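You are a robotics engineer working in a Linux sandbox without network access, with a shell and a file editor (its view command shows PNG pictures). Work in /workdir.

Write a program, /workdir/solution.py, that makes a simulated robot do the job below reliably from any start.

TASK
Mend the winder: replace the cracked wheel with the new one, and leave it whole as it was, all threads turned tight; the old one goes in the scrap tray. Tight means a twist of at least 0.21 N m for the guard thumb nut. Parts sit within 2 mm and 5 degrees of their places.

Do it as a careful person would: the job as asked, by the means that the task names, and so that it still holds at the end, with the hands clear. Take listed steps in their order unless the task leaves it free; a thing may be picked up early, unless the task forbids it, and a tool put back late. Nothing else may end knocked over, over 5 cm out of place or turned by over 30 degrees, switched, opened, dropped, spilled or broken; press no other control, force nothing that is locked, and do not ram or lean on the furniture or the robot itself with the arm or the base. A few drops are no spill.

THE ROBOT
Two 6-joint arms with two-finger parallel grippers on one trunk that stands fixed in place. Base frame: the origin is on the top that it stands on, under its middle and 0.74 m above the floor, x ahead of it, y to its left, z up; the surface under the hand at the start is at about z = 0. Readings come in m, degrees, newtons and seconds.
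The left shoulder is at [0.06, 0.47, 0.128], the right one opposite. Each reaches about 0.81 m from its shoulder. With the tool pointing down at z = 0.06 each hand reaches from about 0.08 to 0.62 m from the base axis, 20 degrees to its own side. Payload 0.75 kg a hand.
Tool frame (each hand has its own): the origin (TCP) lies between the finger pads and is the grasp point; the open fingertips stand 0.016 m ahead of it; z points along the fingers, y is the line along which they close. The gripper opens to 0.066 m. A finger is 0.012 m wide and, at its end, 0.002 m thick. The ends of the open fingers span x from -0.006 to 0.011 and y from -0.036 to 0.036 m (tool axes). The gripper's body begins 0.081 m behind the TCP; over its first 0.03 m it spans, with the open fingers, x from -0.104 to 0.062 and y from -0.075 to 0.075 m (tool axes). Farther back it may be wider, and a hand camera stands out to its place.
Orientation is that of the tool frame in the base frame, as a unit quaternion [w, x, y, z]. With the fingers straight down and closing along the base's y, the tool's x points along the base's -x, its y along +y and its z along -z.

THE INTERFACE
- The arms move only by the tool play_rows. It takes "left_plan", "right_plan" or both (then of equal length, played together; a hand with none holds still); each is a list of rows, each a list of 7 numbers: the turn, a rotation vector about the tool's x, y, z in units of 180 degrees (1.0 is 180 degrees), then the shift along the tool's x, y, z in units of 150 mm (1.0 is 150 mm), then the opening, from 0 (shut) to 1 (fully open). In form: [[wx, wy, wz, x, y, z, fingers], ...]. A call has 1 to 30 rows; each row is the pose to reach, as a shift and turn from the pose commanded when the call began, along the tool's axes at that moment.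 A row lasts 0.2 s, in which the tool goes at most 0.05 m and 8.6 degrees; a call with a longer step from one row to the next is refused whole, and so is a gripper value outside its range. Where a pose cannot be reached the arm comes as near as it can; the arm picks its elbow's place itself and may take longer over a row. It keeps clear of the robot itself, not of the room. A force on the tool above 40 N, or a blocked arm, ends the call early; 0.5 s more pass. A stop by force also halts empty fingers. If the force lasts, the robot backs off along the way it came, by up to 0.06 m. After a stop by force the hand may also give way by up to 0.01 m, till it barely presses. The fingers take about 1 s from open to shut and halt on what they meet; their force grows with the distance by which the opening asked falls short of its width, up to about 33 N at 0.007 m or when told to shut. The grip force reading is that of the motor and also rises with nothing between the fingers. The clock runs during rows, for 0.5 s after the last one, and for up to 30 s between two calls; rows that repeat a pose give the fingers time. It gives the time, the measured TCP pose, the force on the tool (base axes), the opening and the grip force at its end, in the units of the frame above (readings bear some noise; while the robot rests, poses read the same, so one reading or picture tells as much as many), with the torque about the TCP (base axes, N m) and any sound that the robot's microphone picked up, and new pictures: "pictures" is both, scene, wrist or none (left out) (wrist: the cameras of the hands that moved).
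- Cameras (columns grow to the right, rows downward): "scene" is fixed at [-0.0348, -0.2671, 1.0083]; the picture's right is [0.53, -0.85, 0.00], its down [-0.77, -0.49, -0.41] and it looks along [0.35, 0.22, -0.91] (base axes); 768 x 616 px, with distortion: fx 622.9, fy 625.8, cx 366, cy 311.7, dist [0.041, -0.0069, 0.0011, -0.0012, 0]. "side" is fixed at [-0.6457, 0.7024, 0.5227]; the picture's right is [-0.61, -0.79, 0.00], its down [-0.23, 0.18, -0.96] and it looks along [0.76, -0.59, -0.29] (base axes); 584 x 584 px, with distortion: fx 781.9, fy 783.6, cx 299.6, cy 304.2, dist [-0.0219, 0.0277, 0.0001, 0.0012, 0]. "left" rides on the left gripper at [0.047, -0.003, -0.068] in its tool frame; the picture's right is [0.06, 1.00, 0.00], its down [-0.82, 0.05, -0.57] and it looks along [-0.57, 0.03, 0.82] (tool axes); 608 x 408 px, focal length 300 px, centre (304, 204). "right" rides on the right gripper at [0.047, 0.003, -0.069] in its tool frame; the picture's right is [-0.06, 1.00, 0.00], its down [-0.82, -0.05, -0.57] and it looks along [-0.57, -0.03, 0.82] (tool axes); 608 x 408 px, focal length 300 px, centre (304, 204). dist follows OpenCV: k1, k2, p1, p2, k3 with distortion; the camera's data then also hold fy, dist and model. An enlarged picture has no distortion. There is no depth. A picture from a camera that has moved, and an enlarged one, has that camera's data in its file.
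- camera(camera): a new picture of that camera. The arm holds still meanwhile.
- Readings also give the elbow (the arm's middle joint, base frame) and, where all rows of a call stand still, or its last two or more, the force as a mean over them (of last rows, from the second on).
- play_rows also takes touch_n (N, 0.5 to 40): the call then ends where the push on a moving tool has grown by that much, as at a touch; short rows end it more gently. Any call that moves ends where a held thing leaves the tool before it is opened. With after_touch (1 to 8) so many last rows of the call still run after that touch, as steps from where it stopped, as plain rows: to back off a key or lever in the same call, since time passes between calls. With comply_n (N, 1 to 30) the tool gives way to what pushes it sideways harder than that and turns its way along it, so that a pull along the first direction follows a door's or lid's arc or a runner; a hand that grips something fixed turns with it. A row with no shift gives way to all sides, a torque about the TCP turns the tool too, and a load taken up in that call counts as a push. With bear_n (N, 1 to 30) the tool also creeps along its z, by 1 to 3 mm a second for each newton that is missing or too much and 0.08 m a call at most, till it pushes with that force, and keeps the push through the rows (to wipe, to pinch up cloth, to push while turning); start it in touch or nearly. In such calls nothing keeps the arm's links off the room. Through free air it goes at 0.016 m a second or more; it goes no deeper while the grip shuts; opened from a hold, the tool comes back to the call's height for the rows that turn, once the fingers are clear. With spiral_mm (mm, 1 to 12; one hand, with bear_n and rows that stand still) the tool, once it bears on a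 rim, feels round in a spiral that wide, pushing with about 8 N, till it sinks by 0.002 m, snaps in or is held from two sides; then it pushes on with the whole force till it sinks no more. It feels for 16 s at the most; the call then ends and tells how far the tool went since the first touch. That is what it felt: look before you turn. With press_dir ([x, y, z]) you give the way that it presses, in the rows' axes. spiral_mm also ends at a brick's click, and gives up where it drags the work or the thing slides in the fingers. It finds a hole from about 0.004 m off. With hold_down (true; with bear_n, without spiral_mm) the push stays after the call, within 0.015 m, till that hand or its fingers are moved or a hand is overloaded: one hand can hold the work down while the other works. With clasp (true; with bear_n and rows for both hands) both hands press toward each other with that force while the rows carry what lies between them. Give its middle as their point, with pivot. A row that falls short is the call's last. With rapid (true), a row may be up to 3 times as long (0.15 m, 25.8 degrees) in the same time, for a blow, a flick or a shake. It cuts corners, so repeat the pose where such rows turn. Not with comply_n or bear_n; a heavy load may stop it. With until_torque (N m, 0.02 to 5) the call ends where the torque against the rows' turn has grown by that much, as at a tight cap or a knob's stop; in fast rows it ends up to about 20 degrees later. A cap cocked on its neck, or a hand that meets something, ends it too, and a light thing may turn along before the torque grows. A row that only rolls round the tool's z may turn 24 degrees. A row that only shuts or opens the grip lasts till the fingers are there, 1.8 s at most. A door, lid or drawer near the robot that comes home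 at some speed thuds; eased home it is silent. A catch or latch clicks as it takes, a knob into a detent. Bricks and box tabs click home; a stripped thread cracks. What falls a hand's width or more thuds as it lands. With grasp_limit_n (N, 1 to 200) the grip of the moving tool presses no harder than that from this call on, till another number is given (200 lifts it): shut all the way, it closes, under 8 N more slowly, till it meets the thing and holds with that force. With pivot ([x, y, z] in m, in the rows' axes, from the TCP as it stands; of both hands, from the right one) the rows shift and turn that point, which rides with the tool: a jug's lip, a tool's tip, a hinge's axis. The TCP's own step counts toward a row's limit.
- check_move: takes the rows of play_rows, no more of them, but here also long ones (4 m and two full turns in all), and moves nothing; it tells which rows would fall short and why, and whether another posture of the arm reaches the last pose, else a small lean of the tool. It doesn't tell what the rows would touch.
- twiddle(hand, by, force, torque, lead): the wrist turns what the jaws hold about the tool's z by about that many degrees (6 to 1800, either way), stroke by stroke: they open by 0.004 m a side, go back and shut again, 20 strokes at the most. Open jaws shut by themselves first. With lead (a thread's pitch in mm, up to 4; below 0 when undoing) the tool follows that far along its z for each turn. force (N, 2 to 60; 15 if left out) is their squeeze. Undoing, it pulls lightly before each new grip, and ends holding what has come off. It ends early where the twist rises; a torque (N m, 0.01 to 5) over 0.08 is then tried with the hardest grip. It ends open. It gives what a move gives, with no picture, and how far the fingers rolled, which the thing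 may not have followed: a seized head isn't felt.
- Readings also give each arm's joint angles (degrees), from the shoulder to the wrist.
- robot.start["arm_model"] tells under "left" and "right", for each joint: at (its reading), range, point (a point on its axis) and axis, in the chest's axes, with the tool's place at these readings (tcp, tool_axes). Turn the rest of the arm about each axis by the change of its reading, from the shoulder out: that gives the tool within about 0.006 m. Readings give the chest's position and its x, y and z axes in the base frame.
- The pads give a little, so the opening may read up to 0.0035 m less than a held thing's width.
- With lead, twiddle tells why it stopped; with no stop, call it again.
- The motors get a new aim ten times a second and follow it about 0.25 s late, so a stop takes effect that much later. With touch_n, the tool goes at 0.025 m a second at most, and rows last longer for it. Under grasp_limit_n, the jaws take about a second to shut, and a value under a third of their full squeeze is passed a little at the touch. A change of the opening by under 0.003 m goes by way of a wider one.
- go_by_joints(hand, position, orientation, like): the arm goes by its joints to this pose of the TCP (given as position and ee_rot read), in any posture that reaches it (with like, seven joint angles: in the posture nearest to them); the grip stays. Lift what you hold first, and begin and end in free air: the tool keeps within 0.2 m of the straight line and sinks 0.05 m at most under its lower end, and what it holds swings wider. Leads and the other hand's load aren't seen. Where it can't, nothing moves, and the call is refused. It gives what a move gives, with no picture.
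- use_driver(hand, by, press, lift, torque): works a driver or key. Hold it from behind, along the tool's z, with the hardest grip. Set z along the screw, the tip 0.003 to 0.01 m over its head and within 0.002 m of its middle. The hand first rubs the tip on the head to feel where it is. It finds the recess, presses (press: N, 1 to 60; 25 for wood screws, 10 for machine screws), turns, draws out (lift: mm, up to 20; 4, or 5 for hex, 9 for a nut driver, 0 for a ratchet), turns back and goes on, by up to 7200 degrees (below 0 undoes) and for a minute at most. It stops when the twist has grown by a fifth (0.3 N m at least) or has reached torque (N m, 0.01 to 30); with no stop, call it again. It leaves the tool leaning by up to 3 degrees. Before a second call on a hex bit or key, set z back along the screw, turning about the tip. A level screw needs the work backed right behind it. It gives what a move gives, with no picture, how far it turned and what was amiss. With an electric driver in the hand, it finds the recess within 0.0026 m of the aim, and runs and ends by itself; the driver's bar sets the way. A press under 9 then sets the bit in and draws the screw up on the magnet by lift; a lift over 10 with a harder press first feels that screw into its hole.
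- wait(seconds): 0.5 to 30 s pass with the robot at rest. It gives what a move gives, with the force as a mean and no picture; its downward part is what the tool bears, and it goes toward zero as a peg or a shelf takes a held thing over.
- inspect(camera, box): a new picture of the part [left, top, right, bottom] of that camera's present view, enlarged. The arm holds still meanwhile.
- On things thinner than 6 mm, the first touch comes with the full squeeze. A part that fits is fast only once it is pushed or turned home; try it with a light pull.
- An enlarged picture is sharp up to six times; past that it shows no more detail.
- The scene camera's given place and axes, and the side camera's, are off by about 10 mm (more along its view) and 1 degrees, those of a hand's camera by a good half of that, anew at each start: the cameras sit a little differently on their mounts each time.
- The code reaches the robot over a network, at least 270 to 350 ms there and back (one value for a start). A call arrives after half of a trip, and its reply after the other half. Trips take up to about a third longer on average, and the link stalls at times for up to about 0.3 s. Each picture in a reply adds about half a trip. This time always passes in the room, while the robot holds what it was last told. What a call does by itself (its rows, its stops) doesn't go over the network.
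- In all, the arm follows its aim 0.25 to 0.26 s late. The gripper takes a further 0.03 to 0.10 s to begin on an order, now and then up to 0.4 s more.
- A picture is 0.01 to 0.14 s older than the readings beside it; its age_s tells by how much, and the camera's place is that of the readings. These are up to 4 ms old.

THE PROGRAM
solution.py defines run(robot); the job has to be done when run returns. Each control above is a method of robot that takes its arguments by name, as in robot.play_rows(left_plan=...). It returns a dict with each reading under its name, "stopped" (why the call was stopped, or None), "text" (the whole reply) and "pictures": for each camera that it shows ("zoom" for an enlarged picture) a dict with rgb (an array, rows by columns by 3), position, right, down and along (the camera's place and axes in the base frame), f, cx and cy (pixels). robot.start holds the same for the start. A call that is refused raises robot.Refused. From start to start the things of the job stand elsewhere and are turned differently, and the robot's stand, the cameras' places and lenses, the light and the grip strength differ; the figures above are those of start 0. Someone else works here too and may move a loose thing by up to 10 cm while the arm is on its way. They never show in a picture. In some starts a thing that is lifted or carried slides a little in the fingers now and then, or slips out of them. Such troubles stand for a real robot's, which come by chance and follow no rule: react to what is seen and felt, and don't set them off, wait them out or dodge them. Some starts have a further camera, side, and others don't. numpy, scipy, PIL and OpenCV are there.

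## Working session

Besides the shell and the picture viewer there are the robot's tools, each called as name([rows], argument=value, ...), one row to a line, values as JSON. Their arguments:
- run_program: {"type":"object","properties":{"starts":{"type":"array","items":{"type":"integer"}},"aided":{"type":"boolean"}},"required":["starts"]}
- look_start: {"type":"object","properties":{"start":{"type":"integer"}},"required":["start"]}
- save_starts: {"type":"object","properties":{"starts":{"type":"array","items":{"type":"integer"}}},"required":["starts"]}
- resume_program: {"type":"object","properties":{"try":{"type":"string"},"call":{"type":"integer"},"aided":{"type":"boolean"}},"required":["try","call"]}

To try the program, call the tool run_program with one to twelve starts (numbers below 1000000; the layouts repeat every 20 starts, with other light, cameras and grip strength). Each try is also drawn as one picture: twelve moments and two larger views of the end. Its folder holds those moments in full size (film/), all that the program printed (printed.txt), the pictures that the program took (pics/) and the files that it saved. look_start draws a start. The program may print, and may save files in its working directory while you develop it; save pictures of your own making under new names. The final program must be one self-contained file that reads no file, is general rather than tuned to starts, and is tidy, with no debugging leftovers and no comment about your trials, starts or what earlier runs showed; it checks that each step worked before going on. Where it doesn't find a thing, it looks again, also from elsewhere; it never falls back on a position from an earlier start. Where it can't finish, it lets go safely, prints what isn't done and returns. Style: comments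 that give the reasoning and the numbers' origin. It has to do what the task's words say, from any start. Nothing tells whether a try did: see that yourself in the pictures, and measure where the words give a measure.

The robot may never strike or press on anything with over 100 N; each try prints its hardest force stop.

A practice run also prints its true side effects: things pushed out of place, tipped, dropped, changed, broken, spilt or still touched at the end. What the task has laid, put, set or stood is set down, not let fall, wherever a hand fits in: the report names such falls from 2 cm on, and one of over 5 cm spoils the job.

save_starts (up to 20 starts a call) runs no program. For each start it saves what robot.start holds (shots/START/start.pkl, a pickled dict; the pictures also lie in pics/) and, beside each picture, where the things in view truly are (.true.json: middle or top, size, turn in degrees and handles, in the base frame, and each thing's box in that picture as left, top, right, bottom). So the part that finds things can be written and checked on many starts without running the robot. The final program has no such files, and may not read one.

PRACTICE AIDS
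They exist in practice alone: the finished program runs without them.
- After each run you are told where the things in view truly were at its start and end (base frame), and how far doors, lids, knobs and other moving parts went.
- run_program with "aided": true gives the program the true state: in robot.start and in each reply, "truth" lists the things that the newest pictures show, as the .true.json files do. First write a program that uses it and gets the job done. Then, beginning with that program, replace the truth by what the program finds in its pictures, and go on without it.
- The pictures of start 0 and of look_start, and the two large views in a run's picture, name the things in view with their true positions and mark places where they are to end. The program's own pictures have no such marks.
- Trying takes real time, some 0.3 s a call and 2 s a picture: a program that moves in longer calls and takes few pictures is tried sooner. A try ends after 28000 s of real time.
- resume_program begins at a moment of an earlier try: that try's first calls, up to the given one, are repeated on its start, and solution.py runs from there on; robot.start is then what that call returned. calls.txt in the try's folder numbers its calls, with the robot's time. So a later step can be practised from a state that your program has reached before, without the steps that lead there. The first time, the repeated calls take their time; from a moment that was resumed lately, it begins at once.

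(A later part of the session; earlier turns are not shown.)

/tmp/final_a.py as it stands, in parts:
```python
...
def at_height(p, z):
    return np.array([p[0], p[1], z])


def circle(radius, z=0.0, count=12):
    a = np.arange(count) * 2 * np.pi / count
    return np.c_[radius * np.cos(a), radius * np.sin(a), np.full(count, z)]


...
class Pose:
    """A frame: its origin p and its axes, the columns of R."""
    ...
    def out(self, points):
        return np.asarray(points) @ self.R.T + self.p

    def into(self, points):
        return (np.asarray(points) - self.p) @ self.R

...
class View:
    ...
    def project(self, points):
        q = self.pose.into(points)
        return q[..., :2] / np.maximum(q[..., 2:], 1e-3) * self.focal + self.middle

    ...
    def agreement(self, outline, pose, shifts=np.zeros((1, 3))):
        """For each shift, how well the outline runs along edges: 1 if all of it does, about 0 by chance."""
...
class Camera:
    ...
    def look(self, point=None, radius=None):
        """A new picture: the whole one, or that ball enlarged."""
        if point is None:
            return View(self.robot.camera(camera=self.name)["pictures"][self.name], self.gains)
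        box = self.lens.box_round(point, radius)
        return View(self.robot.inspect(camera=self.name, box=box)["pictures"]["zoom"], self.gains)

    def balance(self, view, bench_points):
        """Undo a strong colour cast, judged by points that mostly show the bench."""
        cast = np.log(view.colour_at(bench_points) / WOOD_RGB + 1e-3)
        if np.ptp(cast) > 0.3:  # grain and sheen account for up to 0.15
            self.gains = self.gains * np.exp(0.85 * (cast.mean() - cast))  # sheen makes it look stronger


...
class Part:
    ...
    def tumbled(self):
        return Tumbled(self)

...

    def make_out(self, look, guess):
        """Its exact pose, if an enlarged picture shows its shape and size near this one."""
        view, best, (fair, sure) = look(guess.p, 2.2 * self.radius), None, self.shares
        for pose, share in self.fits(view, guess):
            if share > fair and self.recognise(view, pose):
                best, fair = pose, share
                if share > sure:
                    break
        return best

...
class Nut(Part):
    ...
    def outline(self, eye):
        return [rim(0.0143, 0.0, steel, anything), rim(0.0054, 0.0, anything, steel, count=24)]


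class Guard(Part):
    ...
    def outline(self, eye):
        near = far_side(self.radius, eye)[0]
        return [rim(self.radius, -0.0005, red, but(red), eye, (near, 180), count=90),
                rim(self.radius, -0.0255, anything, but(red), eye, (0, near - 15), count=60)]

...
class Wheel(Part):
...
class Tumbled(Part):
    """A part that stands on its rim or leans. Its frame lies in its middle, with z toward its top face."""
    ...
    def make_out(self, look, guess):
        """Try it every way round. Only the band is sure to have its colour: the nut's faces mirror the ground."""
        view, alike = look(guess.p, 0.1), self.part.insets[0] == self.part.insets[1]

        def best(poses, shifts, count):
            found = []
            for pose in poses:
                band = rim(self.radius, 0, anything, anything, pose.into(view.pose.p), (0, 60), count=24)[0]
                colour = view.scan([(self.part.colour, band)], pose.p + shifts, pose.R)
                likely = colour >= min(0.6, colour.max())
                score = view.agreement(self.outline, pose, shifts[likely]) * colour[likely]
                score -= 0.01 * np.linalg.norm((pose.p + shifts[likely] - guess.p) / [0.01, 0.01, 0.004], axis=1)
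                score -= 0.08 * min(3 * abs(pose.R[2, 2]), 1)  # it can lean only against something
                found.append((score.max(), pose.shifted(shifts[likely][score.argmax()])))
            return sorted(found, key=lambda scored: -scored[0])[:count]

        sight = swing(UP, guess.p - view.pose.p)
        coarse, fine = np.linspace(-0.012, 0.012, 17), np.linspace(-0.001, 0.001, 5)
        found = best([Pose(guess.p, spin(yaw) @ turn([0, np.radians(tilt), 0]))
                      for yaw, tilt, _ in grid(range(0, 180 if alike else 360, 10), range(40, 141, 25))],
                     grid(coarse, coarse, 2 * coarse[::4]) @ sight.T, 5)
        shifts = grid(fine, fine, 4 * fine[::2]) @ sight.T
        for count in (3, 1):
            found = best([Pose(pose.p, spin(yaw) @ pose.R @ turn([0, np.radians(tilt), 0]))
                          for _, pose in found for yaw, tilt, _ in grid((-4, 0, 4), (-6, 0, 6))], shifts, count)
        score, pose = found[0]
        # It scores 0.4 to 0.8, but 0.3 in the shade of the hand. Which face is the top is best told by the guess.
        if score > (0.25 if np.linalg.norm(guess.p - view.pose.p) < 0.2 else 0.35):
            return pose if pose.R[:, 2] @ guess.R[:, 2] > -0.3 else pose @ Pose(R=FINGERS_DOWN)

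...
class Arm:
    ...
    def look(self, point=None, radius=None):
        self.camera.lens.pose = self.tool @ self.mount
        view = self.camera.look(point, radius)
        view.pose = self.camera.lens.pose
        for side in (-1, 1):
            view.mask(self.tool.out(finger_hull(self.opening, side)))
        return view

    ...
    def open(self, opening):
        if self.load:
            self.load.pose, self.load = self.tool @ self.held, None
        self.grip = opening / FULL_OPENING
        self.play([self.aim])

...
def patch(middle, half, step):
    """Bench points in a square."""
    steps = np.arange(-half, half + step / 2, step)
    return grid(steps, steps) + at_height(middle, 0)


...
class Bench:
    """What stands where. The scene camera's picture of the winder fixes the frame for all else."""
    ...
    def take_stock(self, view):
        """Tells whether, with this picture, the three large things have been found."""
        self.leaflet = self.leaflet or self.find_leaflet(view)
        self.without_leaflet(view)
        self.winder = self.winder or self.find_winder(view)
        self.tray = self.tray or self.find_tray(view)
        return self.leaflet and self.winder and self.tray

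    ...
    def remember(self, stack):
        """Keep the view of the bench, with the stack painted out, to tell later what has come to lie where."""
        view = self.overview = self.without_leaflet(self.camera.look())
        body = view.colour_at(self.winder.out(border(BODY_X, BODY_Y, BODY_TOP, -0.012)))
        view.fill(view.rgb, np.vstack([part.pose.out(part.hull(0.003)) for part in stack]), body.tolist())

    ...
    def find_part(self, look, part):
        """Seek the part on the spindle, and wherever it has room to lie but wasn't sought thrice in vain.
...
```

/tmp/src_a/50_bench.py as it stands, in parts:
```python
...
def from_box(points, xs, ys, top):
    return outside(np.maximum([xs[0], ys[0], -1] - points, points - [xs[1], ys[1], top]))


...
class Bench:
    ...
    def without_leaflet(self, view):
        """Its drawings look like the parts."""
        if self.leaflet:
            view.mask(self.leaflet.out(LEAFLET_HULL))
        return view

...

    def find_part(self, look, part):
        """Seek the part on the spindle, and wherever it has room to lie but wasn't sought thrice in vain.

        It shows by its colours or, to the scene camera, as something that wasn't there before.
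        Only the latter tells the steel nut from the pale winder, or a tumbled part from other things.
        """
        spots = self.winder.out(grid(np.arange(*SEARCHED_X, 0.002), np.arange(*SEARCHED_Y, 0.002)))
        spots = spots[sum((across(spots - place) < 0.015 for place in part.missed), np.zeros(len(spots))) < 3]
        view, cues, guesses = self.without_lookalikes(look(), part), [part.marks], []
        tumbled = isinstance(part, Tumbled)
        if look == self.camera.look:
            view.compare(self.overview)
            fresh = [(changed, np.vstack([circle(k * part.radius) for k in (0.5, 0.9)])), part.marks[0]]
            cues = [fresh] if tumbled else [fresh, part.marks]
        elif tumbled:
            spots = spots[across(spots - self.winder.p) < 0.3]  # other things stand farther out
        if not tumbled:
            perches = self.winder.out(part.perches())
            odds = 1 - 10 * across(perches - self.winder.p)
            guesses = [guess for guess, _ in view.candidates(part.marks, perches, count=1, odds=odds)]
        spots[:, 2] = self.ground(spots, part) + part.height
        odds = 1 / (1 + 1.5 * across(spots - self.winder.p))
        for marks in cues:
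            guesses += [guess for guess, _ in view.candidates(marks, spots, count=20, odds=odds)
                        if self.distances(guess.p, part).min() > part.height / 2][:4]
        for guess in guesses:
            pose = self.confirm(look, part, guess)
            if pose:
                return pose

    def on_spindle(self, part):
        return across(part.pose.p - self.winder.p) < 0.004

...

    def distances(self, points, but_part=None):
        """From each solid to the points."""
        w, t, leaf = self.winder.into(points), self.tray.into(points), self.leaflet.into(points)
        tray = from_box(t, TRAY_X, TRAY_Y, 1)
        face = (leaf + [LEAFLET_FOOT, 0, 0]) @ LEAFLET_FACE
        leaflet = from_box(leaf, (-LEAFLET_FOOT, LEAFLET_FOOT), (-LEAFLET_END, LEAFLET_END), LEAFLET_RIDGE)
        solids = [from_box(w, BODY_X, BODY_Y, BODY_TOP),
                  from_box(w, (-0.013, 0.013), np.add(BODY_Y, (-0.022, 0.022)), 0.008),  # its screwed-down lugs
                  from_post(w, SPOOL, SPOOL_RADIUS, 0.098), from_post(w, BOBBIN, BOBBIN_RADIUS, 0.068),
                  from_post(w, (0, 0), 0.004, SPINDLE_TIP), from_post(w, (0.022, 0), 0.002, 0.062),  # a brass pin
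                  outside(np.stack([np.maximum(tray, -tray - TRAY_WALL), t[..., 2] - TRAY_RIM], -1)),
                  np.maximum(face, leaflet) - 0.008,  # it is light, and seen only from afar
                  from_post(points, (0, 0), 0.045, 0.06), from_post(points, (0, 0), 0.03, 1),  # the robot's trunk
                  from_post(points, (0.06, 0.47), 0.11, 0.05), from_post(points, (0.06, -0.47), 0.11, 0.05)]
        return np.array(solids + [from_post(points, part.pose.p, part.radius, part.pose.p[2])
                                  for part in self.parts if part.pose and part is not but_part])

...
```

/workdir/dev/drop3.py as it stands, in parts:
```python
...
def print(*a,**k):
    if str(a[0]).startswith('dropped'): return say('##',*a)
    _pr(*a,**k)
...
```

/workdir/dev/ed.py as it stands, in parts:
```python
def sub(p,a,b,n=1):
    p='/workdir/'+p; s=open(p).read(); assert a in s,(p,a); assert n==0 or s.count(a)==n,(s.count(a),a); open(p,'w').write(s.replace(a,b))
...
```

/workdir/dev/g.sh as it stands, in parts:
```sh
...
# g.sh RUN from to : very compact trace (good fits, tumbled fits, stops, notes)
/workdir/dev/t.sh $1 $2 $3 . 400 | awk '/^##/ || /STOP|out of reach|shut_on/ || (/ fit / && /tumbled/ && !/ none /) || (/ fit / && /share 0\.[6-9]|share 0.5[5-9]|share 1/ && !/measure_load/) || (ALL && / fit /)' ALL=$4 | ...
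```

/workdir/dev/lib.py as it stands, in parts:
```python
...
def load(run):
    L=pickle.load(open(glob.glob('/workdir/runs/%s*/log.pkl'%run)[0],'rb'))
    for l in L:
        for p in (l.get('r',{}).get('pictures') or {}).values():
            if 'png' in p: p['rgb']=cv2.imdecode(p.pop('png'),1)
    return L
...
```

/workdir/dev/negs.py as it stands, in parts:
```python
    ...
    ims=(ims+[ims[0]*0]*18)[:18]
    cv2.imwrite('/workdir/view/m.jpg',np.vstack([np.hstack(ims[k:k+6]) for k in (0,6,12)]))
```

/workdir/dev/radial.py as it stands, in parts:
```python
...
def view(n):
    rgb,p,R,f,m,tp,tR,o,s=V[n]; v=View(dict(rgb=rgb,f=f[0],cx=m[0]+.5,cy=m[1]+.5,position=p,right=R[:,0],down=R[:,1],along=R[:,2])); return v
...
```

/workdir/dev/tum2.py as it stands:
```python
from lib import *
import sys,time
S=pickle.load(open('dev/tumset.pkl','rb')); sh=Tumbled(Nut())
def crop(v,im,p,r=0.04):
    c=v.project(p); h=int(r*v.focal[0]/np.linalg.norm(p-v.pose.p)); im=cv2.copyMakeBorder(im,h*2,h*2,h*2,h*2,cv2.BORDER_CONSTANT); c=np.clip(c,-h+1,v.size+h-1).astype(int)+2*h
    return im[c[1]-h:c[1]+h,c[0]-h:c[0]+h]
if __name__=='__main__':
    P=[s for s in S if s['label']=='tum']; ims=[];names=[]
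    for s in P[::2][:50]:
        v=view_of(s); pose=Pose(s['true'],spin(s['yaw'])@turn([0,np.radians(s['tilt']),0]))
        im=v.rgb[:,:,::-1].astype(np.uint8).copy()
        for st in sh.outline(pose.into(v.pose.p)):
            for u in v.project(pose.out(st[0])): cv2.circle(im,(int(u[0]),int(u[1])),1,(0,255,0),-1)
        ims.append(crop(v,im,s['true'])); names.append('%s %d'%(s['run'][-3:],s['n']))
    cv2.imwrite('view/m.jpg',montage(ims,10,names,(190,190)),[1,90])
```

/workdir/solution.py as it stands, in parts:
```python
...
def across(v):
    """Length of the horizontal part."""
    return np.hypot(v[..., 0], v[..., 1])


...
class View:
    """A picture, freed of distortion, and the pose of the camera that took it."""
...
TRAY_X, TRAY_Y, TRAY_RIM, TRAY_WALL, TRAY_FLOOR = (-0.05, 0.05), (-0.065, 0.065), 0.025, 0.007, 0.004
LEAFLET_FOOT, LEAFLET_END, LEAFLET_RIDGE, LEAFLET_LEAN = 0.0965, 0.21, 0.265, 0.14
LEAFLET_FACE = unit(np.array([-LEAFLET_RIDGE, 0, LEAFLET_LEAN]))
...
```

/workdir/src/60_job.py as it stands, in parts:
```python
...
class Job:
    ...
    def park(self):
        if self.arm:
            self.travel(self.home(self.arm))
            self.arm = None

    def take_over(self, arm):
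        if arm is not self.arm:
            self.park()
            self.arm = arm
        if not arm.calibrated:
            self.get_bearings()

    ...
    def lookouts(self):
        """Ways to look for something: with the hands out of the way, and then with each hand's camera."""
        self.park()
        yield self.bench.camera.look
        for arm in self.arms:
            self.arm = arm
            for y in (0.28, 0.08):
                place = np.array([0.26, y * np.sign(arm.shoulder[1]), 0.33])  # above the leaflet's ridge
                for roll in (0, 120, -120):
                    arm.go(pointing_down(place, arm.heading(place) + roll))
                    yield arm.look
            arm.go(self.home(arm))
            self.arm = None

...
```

View /workdir/runs/035_start1010/film.png

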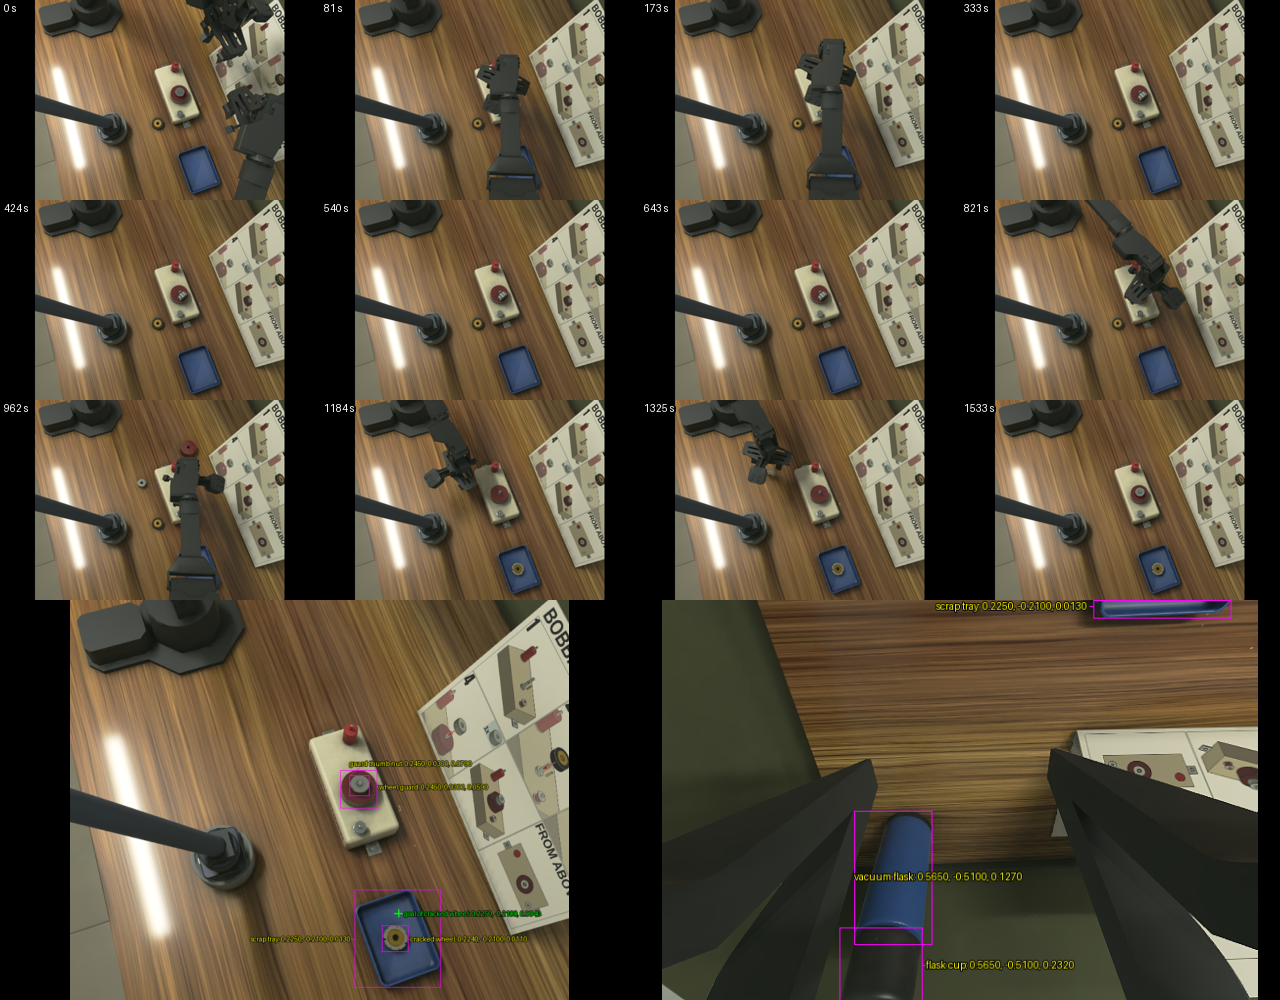

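```bash
cd /workdir && ls runs/035_start1010 runs/035_start1010/pics | head -20; ls runs/035_start1010/pics | wc -l; sed -n '60,200p' runs/035_start1010/calls.txt | cut -c1-110 | awk '{printf "%s | ", $0; if (NR%2==0) print ""}' | head -80
```

```text
runs/035_start1010:
calls.txt
film
film.png
pics
printed.txt
solution.py

runs/035_start1010/pics:
000_left.json
000_left.png
000_right.json
000_right.png
000_scene.json
000_scene.png
000_side.json
000_side.png
004_scene.json
004_scene.png
005_scene.json
920
60 81.6 s play_rows | 61 85.2 s play_rows | 
62 85.5 s inspect | 63 86.9 s play_rows | 
64 88.0 s play_rows | 65 89.0 s play_rows | 
66 90.0 s play_rows | 67 91.0 s play_rows | 
68 92.0 s play_rows | 69 93.0 s play_rows | 
70 94.5 s play_rows | 71 98.1 s play_rows | 
72 99.3 s play_rows | 73 103.0 s play_rows | 
74 103.3 s inspect | 75 104.9 s play_rows | 
76 106.0 s play_rows | 77 107.4 s play_rows | 
78 111.0 s play_rows | 79 112.2 s play_rows | 
80 115.8 s play_rows | 81 116.1 s inspect | 
82 117.5 s play_rows | 83 118.5 s play_rows | 
84 119.6 s play_rows | 85 120.9 s play_rows | 
86 124.5 s play_rows | 87 125.7 s play_rows | 
88 129.3 s play_rows | 89 129.7 s inspect | 
90 131.1 s play_rows | 91 132.1 s play_rows | 
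92 133.5 s play_rows | 93 137.2 s play_rows | 
94 138.4 s play_rows | 95 142.1 s play_rows | 
96 142.4 s inspect | 97 144.1 s play_rows | 
98 145.3 s play_rows | 99 146.3 s play_rows | 
100 147.3 s play_rows | 101 148.7 s play_rows | 
102 152.4 s play_rows | 103 153.8 s play_rows | 
104 155.1 s play_rows | 105 158.7 s play_rows | 
106 159.0 s inspect | 107 160.5 s play_rows | 
108 164.2 s play_rows | 109 166.2 s play_rows | 
110 167.4 s play_rows | 111 167.8 s inspect | 
112 168.7 s check_move | 113 169.0 s check_move | 
114 170.0 s play_rows | 115 171.6 s play_rows | 
116 173.0 s play_rows | 117 173.4 s check_move | 
118 180.2 s play_rows | 119 182.3 s play_rows | 
120 182.7 s camera | 121 184.8 s inspect | 
122 185.7 s inspect | 123 186.5 s inspect | 
124 187.4 s inspect | 125 188.2 s inspect | 
126 189.2 s inspect | 127 190.0 s inspect | 
128 190.9 s camera | 129 192.4 s inspect | 
130 194.2 s inspect | 131 195.7 s inspect | 
132 197.3 s inspect | 133 200.4 s play_rows | 
134 200.7 s camera | 135 202.0 s inspect | 
136 202.8 s inspect | 137 203.7 s inspect | 
138 204.6 s inspect | 139 205.4 s camera | 
140 206.0 s inspect | 141 207.0 s check_move | 
142 210.6 s play_rows | 143 212.2 s play_rows | 
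144 213.4 s play_rows | 145 213.8 s check_move | 
146 215.2 s play_rows | 147 215.5 s camera | 
148 217.6 s inspect | 149 218.5 s inspect | 
150 219.4 s inspect | 151 220.3 s inspect | 
152 221.2 s inspect | 153 222.1 s inspect | 
154 223.0 s inspect | 155 224.0 s camera | 
156 225.4 s inspect | 157 227.3 s inspect | 
158 229.0 s inspect | 159 230.2 s inspect | 
160 233.6 s play_rows | 161 233.9 s camera | 
162 235.3 s inspect | 163 236.2 s inspect | 
164 237.1 s inspect | 165 237.8 s inspect | 
166 238.6 s camera | 167 239.2 s inspect | 
168 240.1 s inspect | 169 241.1 s check_move | 
170 244.8 s play_rows | 171 245.8 s play_rows | 
172 246.8 s play_rows | 173 247.2 s check_move | 
174 248.6 s play_rows | 175 248.9 s camera | 
176 250.9 s inspect | 177 251.8 s inspect | 
178 252.6 s inspect | 179 253.5 s inspect | 
180 254.3 s inspect | 181 255.2 s inspect | 
182 256.0 s inspect | 183 256.8 s camera | 
184 258.0 s inspect | 185 259.8 s inspect | 
186 261.2 s inspect | 187 262.8 s inspect | 
188 265.9 s play_rows | 189 266.1 s camera | 
190 267.4 s inspect | 191 268.2 s inspect | 
192 269.1 s inspect | 193 269.8 s inspect | 
194 270.6 s camera | 195 271.2 s inspect | 
196 272.1 s check_move | 197 275.7 s play_rows | 
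198 276.7 s play_rows | 199 277.1 s check_move | 
200 277.5 s check_move | 
```

```bash
cd /workdir && cat > /tmp/mont.py <<'EOF'
import sys,glob,cv2,numpy as np
d=sys.argv[1]; ns=[int(x) for x in sys.argv[2:]]
ims=[]
for n in ns:
    f=glob.glob('/workdir/runs/%s/pics/%03d_*.png'%(d,n))
    if not f: continue
    im=cv2.imread(f[0]); im=cv2.resize(im,(380,int(380*im.shape[0]/im.shape[1]))); c=np.zeros((305,380,3),np.uint8); c[:im.shape[0]]=im[:305]
    cv2.putText(c,str(n),(4,18),0,0.6,(0,255,255),2); ims.append(c)
while len(ims)%4: ims.append(np.zeros_like(ims[0]))
cv2.imwrite('/workdir/view/m.jpg',np.vstack([np.hstack(ims[i:i+4]) for i in range(0,len(ims),4)]),[1,85])
EOF
ls runs/035_start1010/pics | grep png | awk -F_ '{printf "%s%s ", $1, substr($2,1,1)}' | cut -c1-2200; echo; sed -n 1,3p runs/035_start1010/calls.txt; sed -n '470,560p' runs/035_start1010/calls.txt | awk '{printf "%s:%s ", $1, substr($4,1,2)}'
```

```text
000l 000r 000s 000s 004s 005s 006s 007s 008z 016r 017r 018r 022r 023r 028r 029z 033z 053z 064z 074z 089z 098z 1000s 1001z 1007z 1018z 1022z 1041z 1046z 1058z 1063z 1082z 1083l 1084z 1089z 108z 1099z 1103z 1106z 1110l 1111z 1116l 1117z 1136z 1144z 1152z 1158z 1164z 1169z 1174z 117z 1184z 1196s 1197z 128z 134z 145s 146z 147z 148z 149z 150z 151z 152z 153s 154z 155z 156z 157z 159l 160z 162z 163z 164z 165l 166z 174s 175z 176z 177z 178z 179z 180z 181z 182s 183z 184z 185z 186z 188l 189z 190z 192z 193z 194l 195z 196z 203s 204z 205z 206z 207z 208z 209z 210z 211s 212z 213z 214z 215z 217l 218z 219z 220z 221z 222l 224z 233z 240s 241z 242z 243z 244z 245z 246z 247z 248s 249z 250z 251z 252z 254l 255z 256z 257z 258z 259l 260z 261z 269s 270z 271z 272z 273z 274z 275z 276z 277s 278z 279z 280z 281z 283l 284z 285z 286z 287z 288l 289z 298z 306s 307z 308z 309z 310z 311z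 312z 313z 314s 315z 316z 317z 318z 320l 321z 322z 323z 324z 325l 326z 334s 335z 336z 337z 338z 339z 340z 341z 342s 343z 344z 345z 346z 348l 349z 350z 351z 352z 353l 354z 355z 363s 364z 365z 366z 367z 368z 369z 370z 371z 372s 373z 374z 375z 376z 378l 379z 380z 381z 382z 383l 384z 385z 386z 395z 402s 403z 404z 405z 406z 407z 408z 409z 410z 411s 412z 413z 414z 415z 417l 418z 419z 420z 421z 422l 423z 424z 425z 426z 434s 435z 436z 437z 438z 439z 440z 441z 442s 443z 444z 445z 446z 448l 449z 450z 451z 452z 453l 454z 461s 462z 463z 464z 465z 466z 467z 468z 469s 470z 471z 472z 473z 475l 476z 477z 478z 479z 480l 481z 482z 483z 484z 491s 492z 493z 494z 495z 496z 497z 498z 499s 500z 501z 502z 503z 505l 506z 507z 508z 509z 510l 511z 518s 519z 520z 521z 522z 523z 524z 525z 526z 527s 528z 529z 530z 531z 533l 534z 535z 536z 537z 538l 539z 540z 541z 542z 544l 545z 546z 547z 548z 549l 550z 553l 554z 555z 556z 557z 558l 559z 560z 561z 566l 567l 568l 571l 572l 577l 578z 583s 584z 585z 586z 587z 588z 589z 590z 591z 592s 593z 594z 595z 596z 598l 599z 600z 601z 602z 603l 604z 605z 606z 607z 609l 610z 611z 612z 613z 614l 615z 618l 619z 621z 622z 623z 624l 625z 626z 631l 632z 639l 640z 647l 648z 673z 674l 675z 680z 690z 694z 698z 710z 715l 716z 726l 727z 731l 732z 736z 748z 756r 757z 767r 768z 774r 775z 781r 782z 794z 802z 808z 820z 824z 827z 

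1 4.3 s play_rows
2 8.1 s play_rows
3 8.4 s camera
470:in 471:in 472:in 473:ca 474:in 475:ch 476:pl 477:pl 478:pl 479:ch 480:pl 481:ca 482:in 483:in 484:in 485:in 486:in 487:in 488:in 489:in 490:ca 491:in 492:in 493:in 494:in 495:pl 496:ca 497:in 498:in 499:in 500:in 501:ca 502:in 503:in 504:in 505:in 506:pl 507:ca 508:in 509:in 510:in 511:in 512:ca 513:in 514:pl 515:ca 516:in 517:in 518:in 519:in 520:ca 521:in 522:in 523:in 524:pl 525:pl 526:ch 527:pl 528:ca 529:ca 530:ca 531:ch 532:pl 533:ca 534:ca 535:pl 536:ch 537:ch 538:pl 539:ca 540:in 541:ch 542:pl 543:pl 544:ca 545:in 546:in 547:in 548:in 549:in 550:in 551:in 552:in 553:ca 554:in 555:in 556:in 557:in 558:pl 559:ca 560:in 
```

```bash
cd /workdir && python3 /tmp/mont.py 035_start1010 146 147 148 154 155 157 159 160 165 166 224 233 567 577 578 619 621 626 632 640
```

```text
(no output)
```

View /workdir/view/m.jpg

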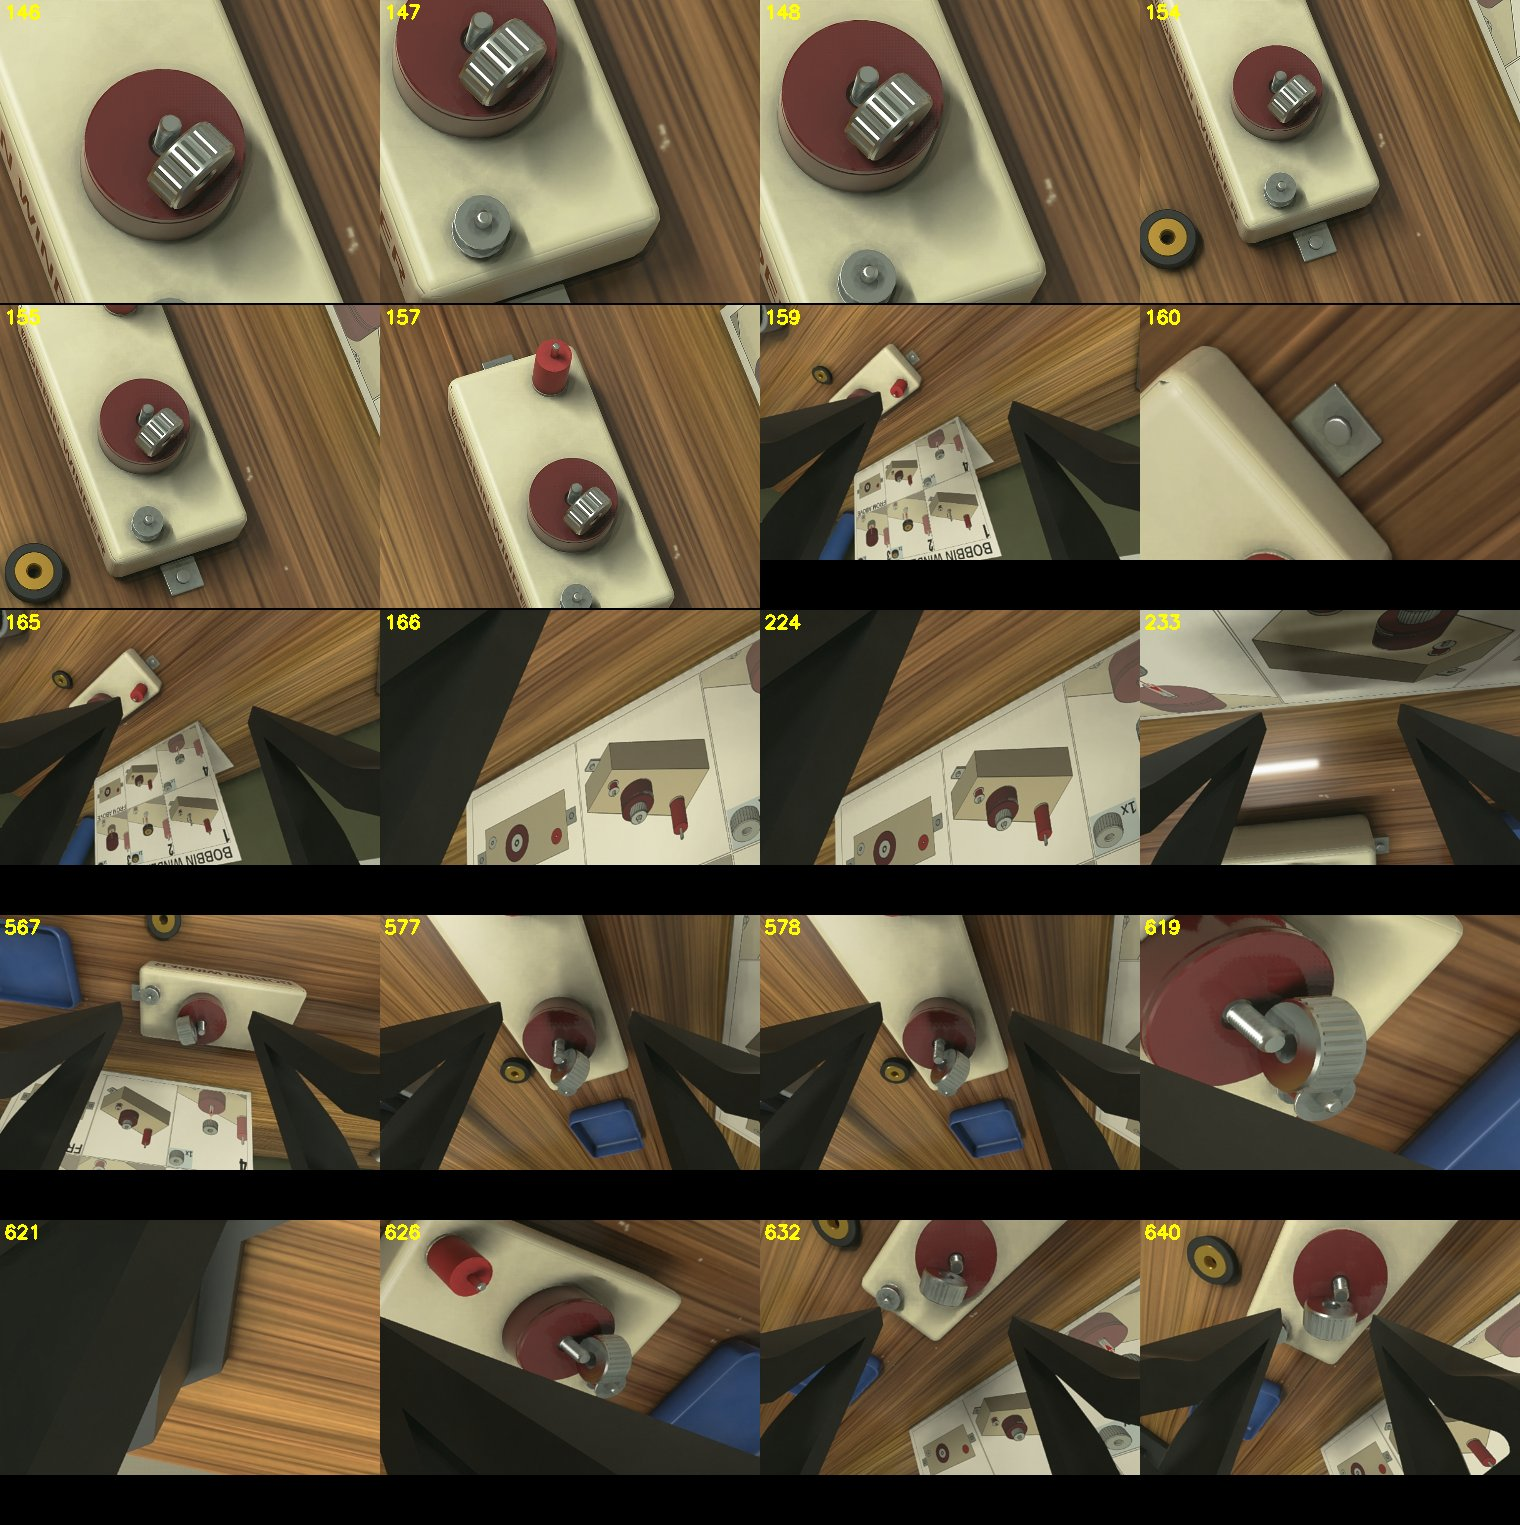

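```bash
cd /workdir && cat runs/035_start1010/pics/154_zoom.json | head -c 700; echo; cat runs/035_start1010/pics/153_scene.json | head -c 700; echo; cat dev/tum4.py; cat dev/negs.py | head -40
```

```text
{"position": [0.0521, -0.2434, 0.9374], "right": [0.9468, -0.3218, 0.0], "down": [-0.3083, -0.9068, -0.2874], "along": [0.0925, 0.2721, -0.9578], "f": 2817.8, "cx": 16.5, "cy": 255.0, "age_s": 0.08}
{"position": [0.0521, -0.2434, 0.9374], "right": [0.9468, -0.3218, 0.0], "down": [-0.3083, -0.9068, -0.2874], "along": [0.0925, 0.2721, -0.9578], "f": 845.9, "cx": 366.0, "cy": 311.7, "fy": 849.8, "dist": [0.041, -0.0069, 0.0011, -0.0012, 0], "model": "radial", "age_s": 0.095}
from tum2 import *
from multiprocessing import Pool
def one(s):
    v=view_of(s); t=time.time(); pose=sh.make_out(lambda *a:v,Pose(s['guess'][0]))
    if not pose: return None
    ax=[spin(s['yaw'])@turn([0,np.radians(k*s['tilt']),0])@UP for k in (1,-1)]
    return pose,min(min(angle_between(a,pose.R[:,2]),angle_between(-a,pose.R[:,2])) for a in ax),time.time()-t
if __name__=='__main__':
    seen=set(); U=[]
    for s in S:
        key=(s['run'],tuple(np.round(s['guess'][0]/0.004)),tuple(np.round(s['cam'][0]/0.01)))
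        if key not in seen and s['label'] in('tum','no') and (s['label']!='no' or across(s['guess'][0]-[0.2,0,0])<0.3): seen.add(key); U.append(s)
    with Pool(2) as p: R=p.map(one,U,4)
    P=[(s,r) for s,r in zip(U,R) if s['label']=='tum']
    print('missed',[(s['run'][-3:],s['n']) for s,r in P if not r],'of',len(P))
    print(' '.join('%s:%d %.0f/%s'%(s['run'][-3:],s['n'],r[1],mm(r[0].p-s['true']).round().astype(int).tolist()) for s,r in P if r and (r[1]>12 or abs(r[0].p-s['true']).max()>0.005)).replace(', ',','))
    print('false',sum(bool(r) for s,r in zip(U,R) if s['label']=='no'),'of',len(U)-len(P),'time',np.mean([r[2] for r in R if r]))
from lib import *
from multiprocessing import Pool
PP=parts()
for P in PP.values(): P.handled=True
pos,neg=pickle.load(open('/tmp/flatset.pkl','rb')); del pos
N=[f for f in neg if f['kind']!='thumb nut']
def no(f):
    v=view_of(f); P=PP[f['kind']]; F=list(P.fits(v,f['guess'][0])); pose=P.make_out(lambda *a:v,Pose(f['guess'][0])); b=max(F,key=lambda x:x[1])
    return max(x for _,x in F[:2]),b[1],bool(pose),b[0].p-f['guess'][0],angle_between(b[0].R[:,2],UP),draw(v,P.outline,b[0]) if pose else None
if __name__=='__main__':
    with Pool(2) as p: R=p.map(no,N,4)
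    ims=[]
    for k in PP: print(k,sum(f['kind']==k for f in N),sum(f['kind']==k and r[2] for f,r in zip(N,R)))
    for f,r in zip(N,R):
        if r[2]: print(f['run'][-7:],f['n'],f['kind'],'%.2f %.2f'%r[:2],mm(r[3]).round(),'t%.0f'%r[4],mm(f['guess'][0]-f['W'][0]-f['truth'][0]).round()); ims.append(cv2.resize(r[5],(304,204)))
    ims=(ims+[ims[0]*0]*18)[:18]
    cv2.imwrite('/workdir/view/m.jpg',np.vstack([np.hstack(ims[k:k+6]) for k in (0,6,12)]))
```

```bash
cd /workdir && cat dev/tum2.py | head -30; cat dev/lib.py | head -50; ls /tmp/*.pkl; cat dev/tum1.py 2>/dev/null | head -40
```

```text
from lib import *
import sys,time
S=pickle.load(open('dev/tumset.pkl','rb')); sh=Tumbled(Nut())
def crop(v,im,p,r=0.04):
    c=v.project(p); h=int(r*v.focal[0]/np.linalg.norm(p-v.pose.p)); im=cv2.copyMakeBorder(im,h*2,h*2,h*2,h*2,cv2.BORDER_CONSTANT); c=np.clip(c,-h+1,v.size+h-1).astype(int)+2*h
    return im[c[1]-h:c[1]+h,c[0]-h:c[0]+h]
if __name__=='__main__':
    P=[s for s in S if s['label']=='tum']; ims=[];names=[]
    for s in P[::2][:50]:
        v=view_of(s); pose=Pose(s['true'],spin(s['yaw'])@turn([0,np.radians(s['tilt']),0]))
        im=v.rgb[:,:,::-1].astype(np.uint8).copy()
        for st in sh.outline(pose.into(v.pose.p)):
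            for u in v.project(pose.out(st[0])): cv2.circle(im,(int(u[0]),int(u[1])),1,(0,255,0),-1)
        ims.append(crop(v,im,s['true'])); names.append('%s %d'%(s['run'][-3:],s['n']))
    cv2.imwrite('view/m.jpg',montage(ims,10,names,(190,190)),[1,90])
import glob, pickle, cv2, numpy as np
for _f in sorted(glob.glob('/workdir/src/*.py')): exec(compile(open(_f).read(),_f,'exec'))
np.set_printoptions(precision=4, suppress=True, linewidth=220)
from mont import montage
def mm(v): return np.round(np.asarray(v)*1000,1)
def load(run):
    L=pickle.load(open(glob.glob('/workdir/runs/%s*/log.pkl'%run)[0],'rb'))
    for l in L:
        for p in (l.get('r',{}).get('pictures') or {}).values():
            if 'png' in p: p['rgb']=cv2.imdecode(p.pop('png'),1)
    return L
def draw(view,outline,pose,im=None,reach=3):
    if im is None:
        im=view.rgb[:,:,::-1].astype(np.uint8).copy()
        cv2.drawContours(im,cv2.findContours(view.masked,cv2.RETR_LIST,cv2.CHAIN_APPROX_SIMPLE)[0],-1,(255,128,0),1)
    for p,t,n,a,b in outline(pose.into(view.pose.p)):
        if not len(p): continue
        e,nn,seen,found=view.edges(pose.out(p),t@pose.R.T,n@pose.R.T,a,b,reach)
        uv=view.project(pose.out(p))
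        for u,ee,s,f in zip(uv,e,seen,found):
            if s: cv2.circle(im,(int(round(u[0])),int(round(u[1]))),1,(0,255,0) if f and np.linalg.norm(u-ee)<1.2 else (255,0,255),-1)
    return im
def fits(run):
    d=sorted(glob.glob('/workdir/runs/%s*'%run))[0]
    L={l['n']:l for l in pickle.load(open(d+'/log.pkl','rb'))}
    for f in pickle.load(open(d+'/fits.pkl','rb')):
        f['pic']=list(L[f['n']]['r']['pictures'].values())[0]; f['run']=d.split('/')[-1]
        yield f
def view_of(f):
    v=View({**f['pic'],'rgb':cv2.imdecode(f['pic']['png'],1)}); v.pose=Pose(*f['cam']); v.masked=cv2.imdecode(f['mask'],0); return v
def parts(): return {p.name:p for p in (Nut(),Guard(),Wheel('cracked wheel',old_tyre),Wheel('new wheel',new_tyre))}
def outline_of(f): return Tumbled(parts()[f['kind'][8:]]).outline if f['kind'].startswith('tumbled') else parts()[f['kind']].outline if f['kind'] in parts() else fingers_outline(f['opening']) if f['kind']=='<lambda>' else globals()[f['kind']]
/tmp/flatset.pkl
/tmp/held2.pkl
/tmp/tum5.pkl
/tmp/tum5b.pkl
/tmp/tum5res.pkl
from lib import *
import sys,time
src=open('dev/tum0.py').read(); exec(src[src.index('TRUE='):src.index('ims=[]')])
PX=float(sys.argv[1]); ims=[];names=[]
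def small(pic,c):
    k=PX*1000/(pic['f']/np.linalg.norm(c-np.array(pic['position']))); im=cv2.resize(pic['rgb'],None,fx=k,fy=k,interpolation=cv2.INTER_AREA); k=im.shape[1]/pic['rgb'].shape[1]
    return View({**pic,'rgb':im,'f':pic['f']*k,'fy':pic.get('fy',pic['f'])*k,'cx':pic['cx']*k,'cy':pic['cy']*k})
def tumble(v,outline,c): return outline.__self__.make_out(lambda *a:v,Pose(c))
for run,(name,ns) in S.items():
    L={l['n']:l for l in load(run.strip())}
    for n in ns:
        r=L[n]['r']; t=[t for t in r['truth'] if t['name']==name][0]; v=View(r['pictures']['zoom']); part=parts()[TRUE[name]]; sh=Tumbled(part)
        uv=np.array(UV[n],float)/[456,306]*v.size; ray=v.pose.R@unit(np.r_[(uv-v.middle)/v.focal,1]); c=v.pose.p+ray*np.linalg.norm(np.array(t['centre'])-v.pose.p)
        w=small(r['pictures']['zoom'],c); t0=time.time(); s,pose=tumble(w,sh.outline,c); t1=time.time()-t0
        far=[tumble(w,sh.outline,c+v.pose.R[:,0]*d*(2*part.radius+0.005))[0] for d in (-1,1)]
        d=lambda p:'t%3.0f y%4.0f'%(angle_between(p.R[:,2],UP),bearing(p.R[:,2])%180)
        print(run[7:],n,name[-5:],'true',t['tilt'],(t['yaw']+90)%180,'| %.2f'%s,d(pose),mm(pose.p-c)[:2],'beside',np.round(far,2),'%.1fs'%t1)
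        ims.append(draw(v,sh.outline,pose)); names.append('%s %.2f'%(n,s))
cv2.imwrite('view/m.jpg',montage(ims,4,names,(456,306)),[1,88])
```

```bash
cd /workdir && cat > /tmp/r1010.py <<'EOF'
import sys,json,glob; sys.path.insert(0,'/workdir/dev')
import numpy as np,cv2
exec(open('/tmp/final_a.py').read())
np.set_printoptions(precision=4,suppress=True,linewidth=200)
D='/workdir/runs/035_start1010/pics/'
def pic(n,k=None):
    f=glob.glob(D+'%03d_%s.png'%(n,k or '*'))[0]; j=json.load(open(f[:-4]+'.json')); j['rgb']=cv2.imread(f)[...,::-1].copy(); return j
class R:
    start={'pictures':{'scene':pic(0,'scene')}}; q=[]
    def camera(s,camera): return {'pictures':{camera:pic(s.q.pop(0))}}
    def inspect(s,camera,box): n=s.q.pop(0); return {'pictures':{'zoom':pic(n)}}
r=R(); nut,guard,old,new=Nut(),Guard(),Wheel('cracked wheel',old_tyre),Wheel('new wheel',new_tyre)
b=Bench(r,[nut,guard,old,new]); r.q=[4,5,6,7,8]
b.camera.balance(b.camera.look(),patch((0.25,0),0.25,0.01)); print(b.camera.gains); b.take_stock(b.camera.look())
for p in (old,guard,nut): p.pose=Pose(at_height(b.winder.p,p.seated_top))
b.remember((old,guard,nut)); new.pose=b.find_part(b.camera.look,new); nut.pose=None; nut.handled=True
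src=open('/tmp/final_a.py').read()
_mo=Tumbled.make_out
import inspect,textwrap
i=src.index('    def make_out(self, look, guess):\n        """Try it every'); j=src.index('# ----',i)
code=textwrap.dedent(src[i:j]).replace("    score, pose = found[0]\n","    score, pose = found[0]\n    print('guess',b.winder.into(guess.p),'score %.2f'%score,'agree %.2f'%view.agreement(self.outline,pose)[0],b.winder.into(pose.p),pose.R[:,2]); OUT.append((view,pose))\n")
OUT=[]; exec(code); Tumbled.make_out=make_out
r.q=[153,154,155,156,157]; print(b.find_part(b.camera.look,nut.tumbled))
ims=[]
for v,p in OUT:
    im=cv2.resize(v.rgb.clip(0,255).astype(np.uint8)[...,::-1],None,fx=3,fy=3)
    for s in nut.tumbled.outline(p.into(v.pose.p)):
        for u in (v.project(p.out(s[0]))+0.5)*3: cv2.circle(im,tuple(int(x) for x in u),1,(0,255,0),-1)
    c=((v.project(p.p)+.5)*3).astype(int); ims.append(cv2.getRectSubPix(im,(440,440),tuple(map(float,c))))
cv2.imwrite('/workdir/view/m.jpg',np.hstack(ims))
EOF
python3 /tmp/r1010.py
```

```text
1.0
guess [ 0.02   -0.05    0.0622] score 0.13 agree 0.22 [ 0.0188 -0.0422  0.0637] [-0.3153  0.6465  0.6947]
guess [ 0.022  -0.03    0.0622] score 0.14 agree 0.17 [ 0.0195 -0.0374  0.0641] [0.866 0.5   0.   ]
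guess [ 0.002  -0.04    0.0622] score 0.12 agree 0.23 [-0.006  -0.0482  0.0545] [-0.7849  0.4532 -0.4226]
guess [0.006 0.024 0.087] score 0.11 agree 0.16 [0.0036 0.0257 0.087 ] [0.2419 0.9703 0.    ]
None
```

```bash
cd /workdir && cat > /tmp/e11.py <<'EOF'
import sys; sys.path.insert(0,'/workdir/dev')
from ed import *
sub('src/50_bench.py',"if self.distances(guess.p, part).min() > part.height / 2][:4]","if self.distances(guess.p, part).min() > 0.002][:4]")
sub('src/50_bench.py','''        elif tumbled:
            spots = spots[across(spots - self.winder.p) < 0.3]  # other things stand farther out
''','''        elif tumbled:  # other things stand farther out, and a hand's camera misplaces the leaflet by up to 0.04 m
            spots = spots[(across(spots - self.winder.p) < 0.3) & (self.from_leaflet(spots) > 0.04)]
''')
sub('src/50_bench.py','''    def distances(self, points, but_part=None):
        """From each solid to the points."""
        w, t, leaf = self.winder.into(points), self.tray.into(points), self.leaflet.into(points)
        tray = from_box(t, TRAY_X, TRAY_Y, 1)
        face = (leaf + [LEAFLET_FOOT, 0, 0]) @ LEAFLET_FACE
        leaflet = from_box(leaf, (-LEAFLET_FOOT, LEAFLET_FOOT), (-LEAFLET_END, LEAFLET_END), LEAFLET_RIDGE)
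''','''    def from_leaflet(self, points):
        leaf = self.leaflet.into(points)
        return np.maximum((leaf + [LEAFLET_FOOT, 0, 0]) @ LEAFLET_FACE,
                          from_box(leaf, (-LEAFLET_FOOT, LEAFLET_FOOT), (-LEAFLET_END, LEAFLET_END), LEAFLET_RIDGE))

    def distances(self, points, but_part=None):
        """From each solid to the points."""
        w, t = self.winder.into(points), self.tray.into(points)
        tray = from_box(t, TRAY_X, TRAY_Y, 1)
''')
sub('src/50_bench.py',"np.maximum(face, leaflet) - 0.008,","self.from_leaflet(points) - 0.008,")
EOF
python3 /tmp/e11.py && dev/build.sh && cp solution.py /tmp/cur.py && cat >> /tmp/r1010.py <<'EOF'
print('--- left hand view')
v=View(pic(165)); b.without_leaflet(v); im=v.rgb[...,::-1].astype(np.uint8).copy(); cv2.drawContours(im,cv2.findContours(v.masked,cv2.RETR_LIST,cv2.CHAIN_APPROX_SIMPLE)[0],-1,(255,128,0),1)
cv2.imwrite('/workdir/view/m2.jpg',im)
print('--- new code'); 
i=open('/tmp/cur.py').read(); k=i.index('    def find_part'); exec(textwrap.dedent(i[k:i.index('    def on_spindle')])); Bench.find_part=find_part
OUT.clear(); r.q=[153,155,155,155,155]; print(b.find_part(b.camera.look,nut.tumbled))
EOF
python3 /tmp/r1010.py
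```

```text
1.0
guess [ 0.02   -0.05    0.0622] score 0.13 agree 0.22 [ 0.0188 -0.0422  0.0637] [-0.3153  0.6465  0.6947]
guess [ 0.022  -0.03    0.0622] score 0.14 agree 0.17 [ 0.0195 -0.0374  0.0641] [0.866 0.5   0.   ]
guess [ 0.002  -0.04    0.0622] score 0.12 agree 0.23 [-0.006  -0.0482  0.0545] [-0.7849  0.4532 -0.4226]
guess [0.006 0.024 0.087] score 0.11 agree 0.16 [0.0036 0.0257 0.087 ] [0.2419 0.9703 0.    ]
None
--- left hand view
--- new code
guess [-0.002 -0.01   0.087] score 0.57 agree 0.57 [ 0.0036 -0.0129  0.0873] [-0.4384  0.8988  0.    ]
<__main__.Pose object at 0x7f79c09a0bf0>
```

View /workdir/view/m2.jpg

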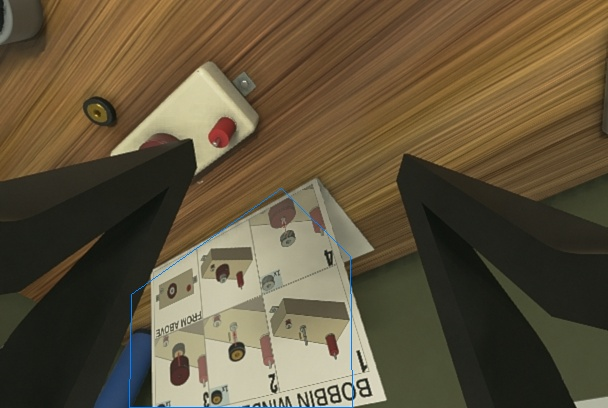

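```bash
cd /workdir && cat > /tmp/e12.py <<'EOF'
import sys; sys.path.insert(0,'/workdir/dev')
from ed import *
sub('src/60_job.py','''        for arm in self.arms:
            self.arm = arm
            for y in (0.28, 0.08):''','''        for arm in self.arms:
            if self.bench.overview:  # the bench is known, so the arm can get its bearings first
                self.take_over(arm)
                self.park()
            self.arm = arm
            for y in (0.28, 0.08):''')
sub('src/50_bench.py',"and a hand's camera misplaces the leaflet by up to 0.04 m","and from afar, the leaflet's foot may show beside its mask")
EOF
python3 /tmp/e12.py && dev/build.sh dev && cat dev/drop2.py >> solution.py && python3 -m py_compile solution.py && awk 'length>120{print FILENAME": "FNR": "length}' src/*.py
```

```text
(no output)
```

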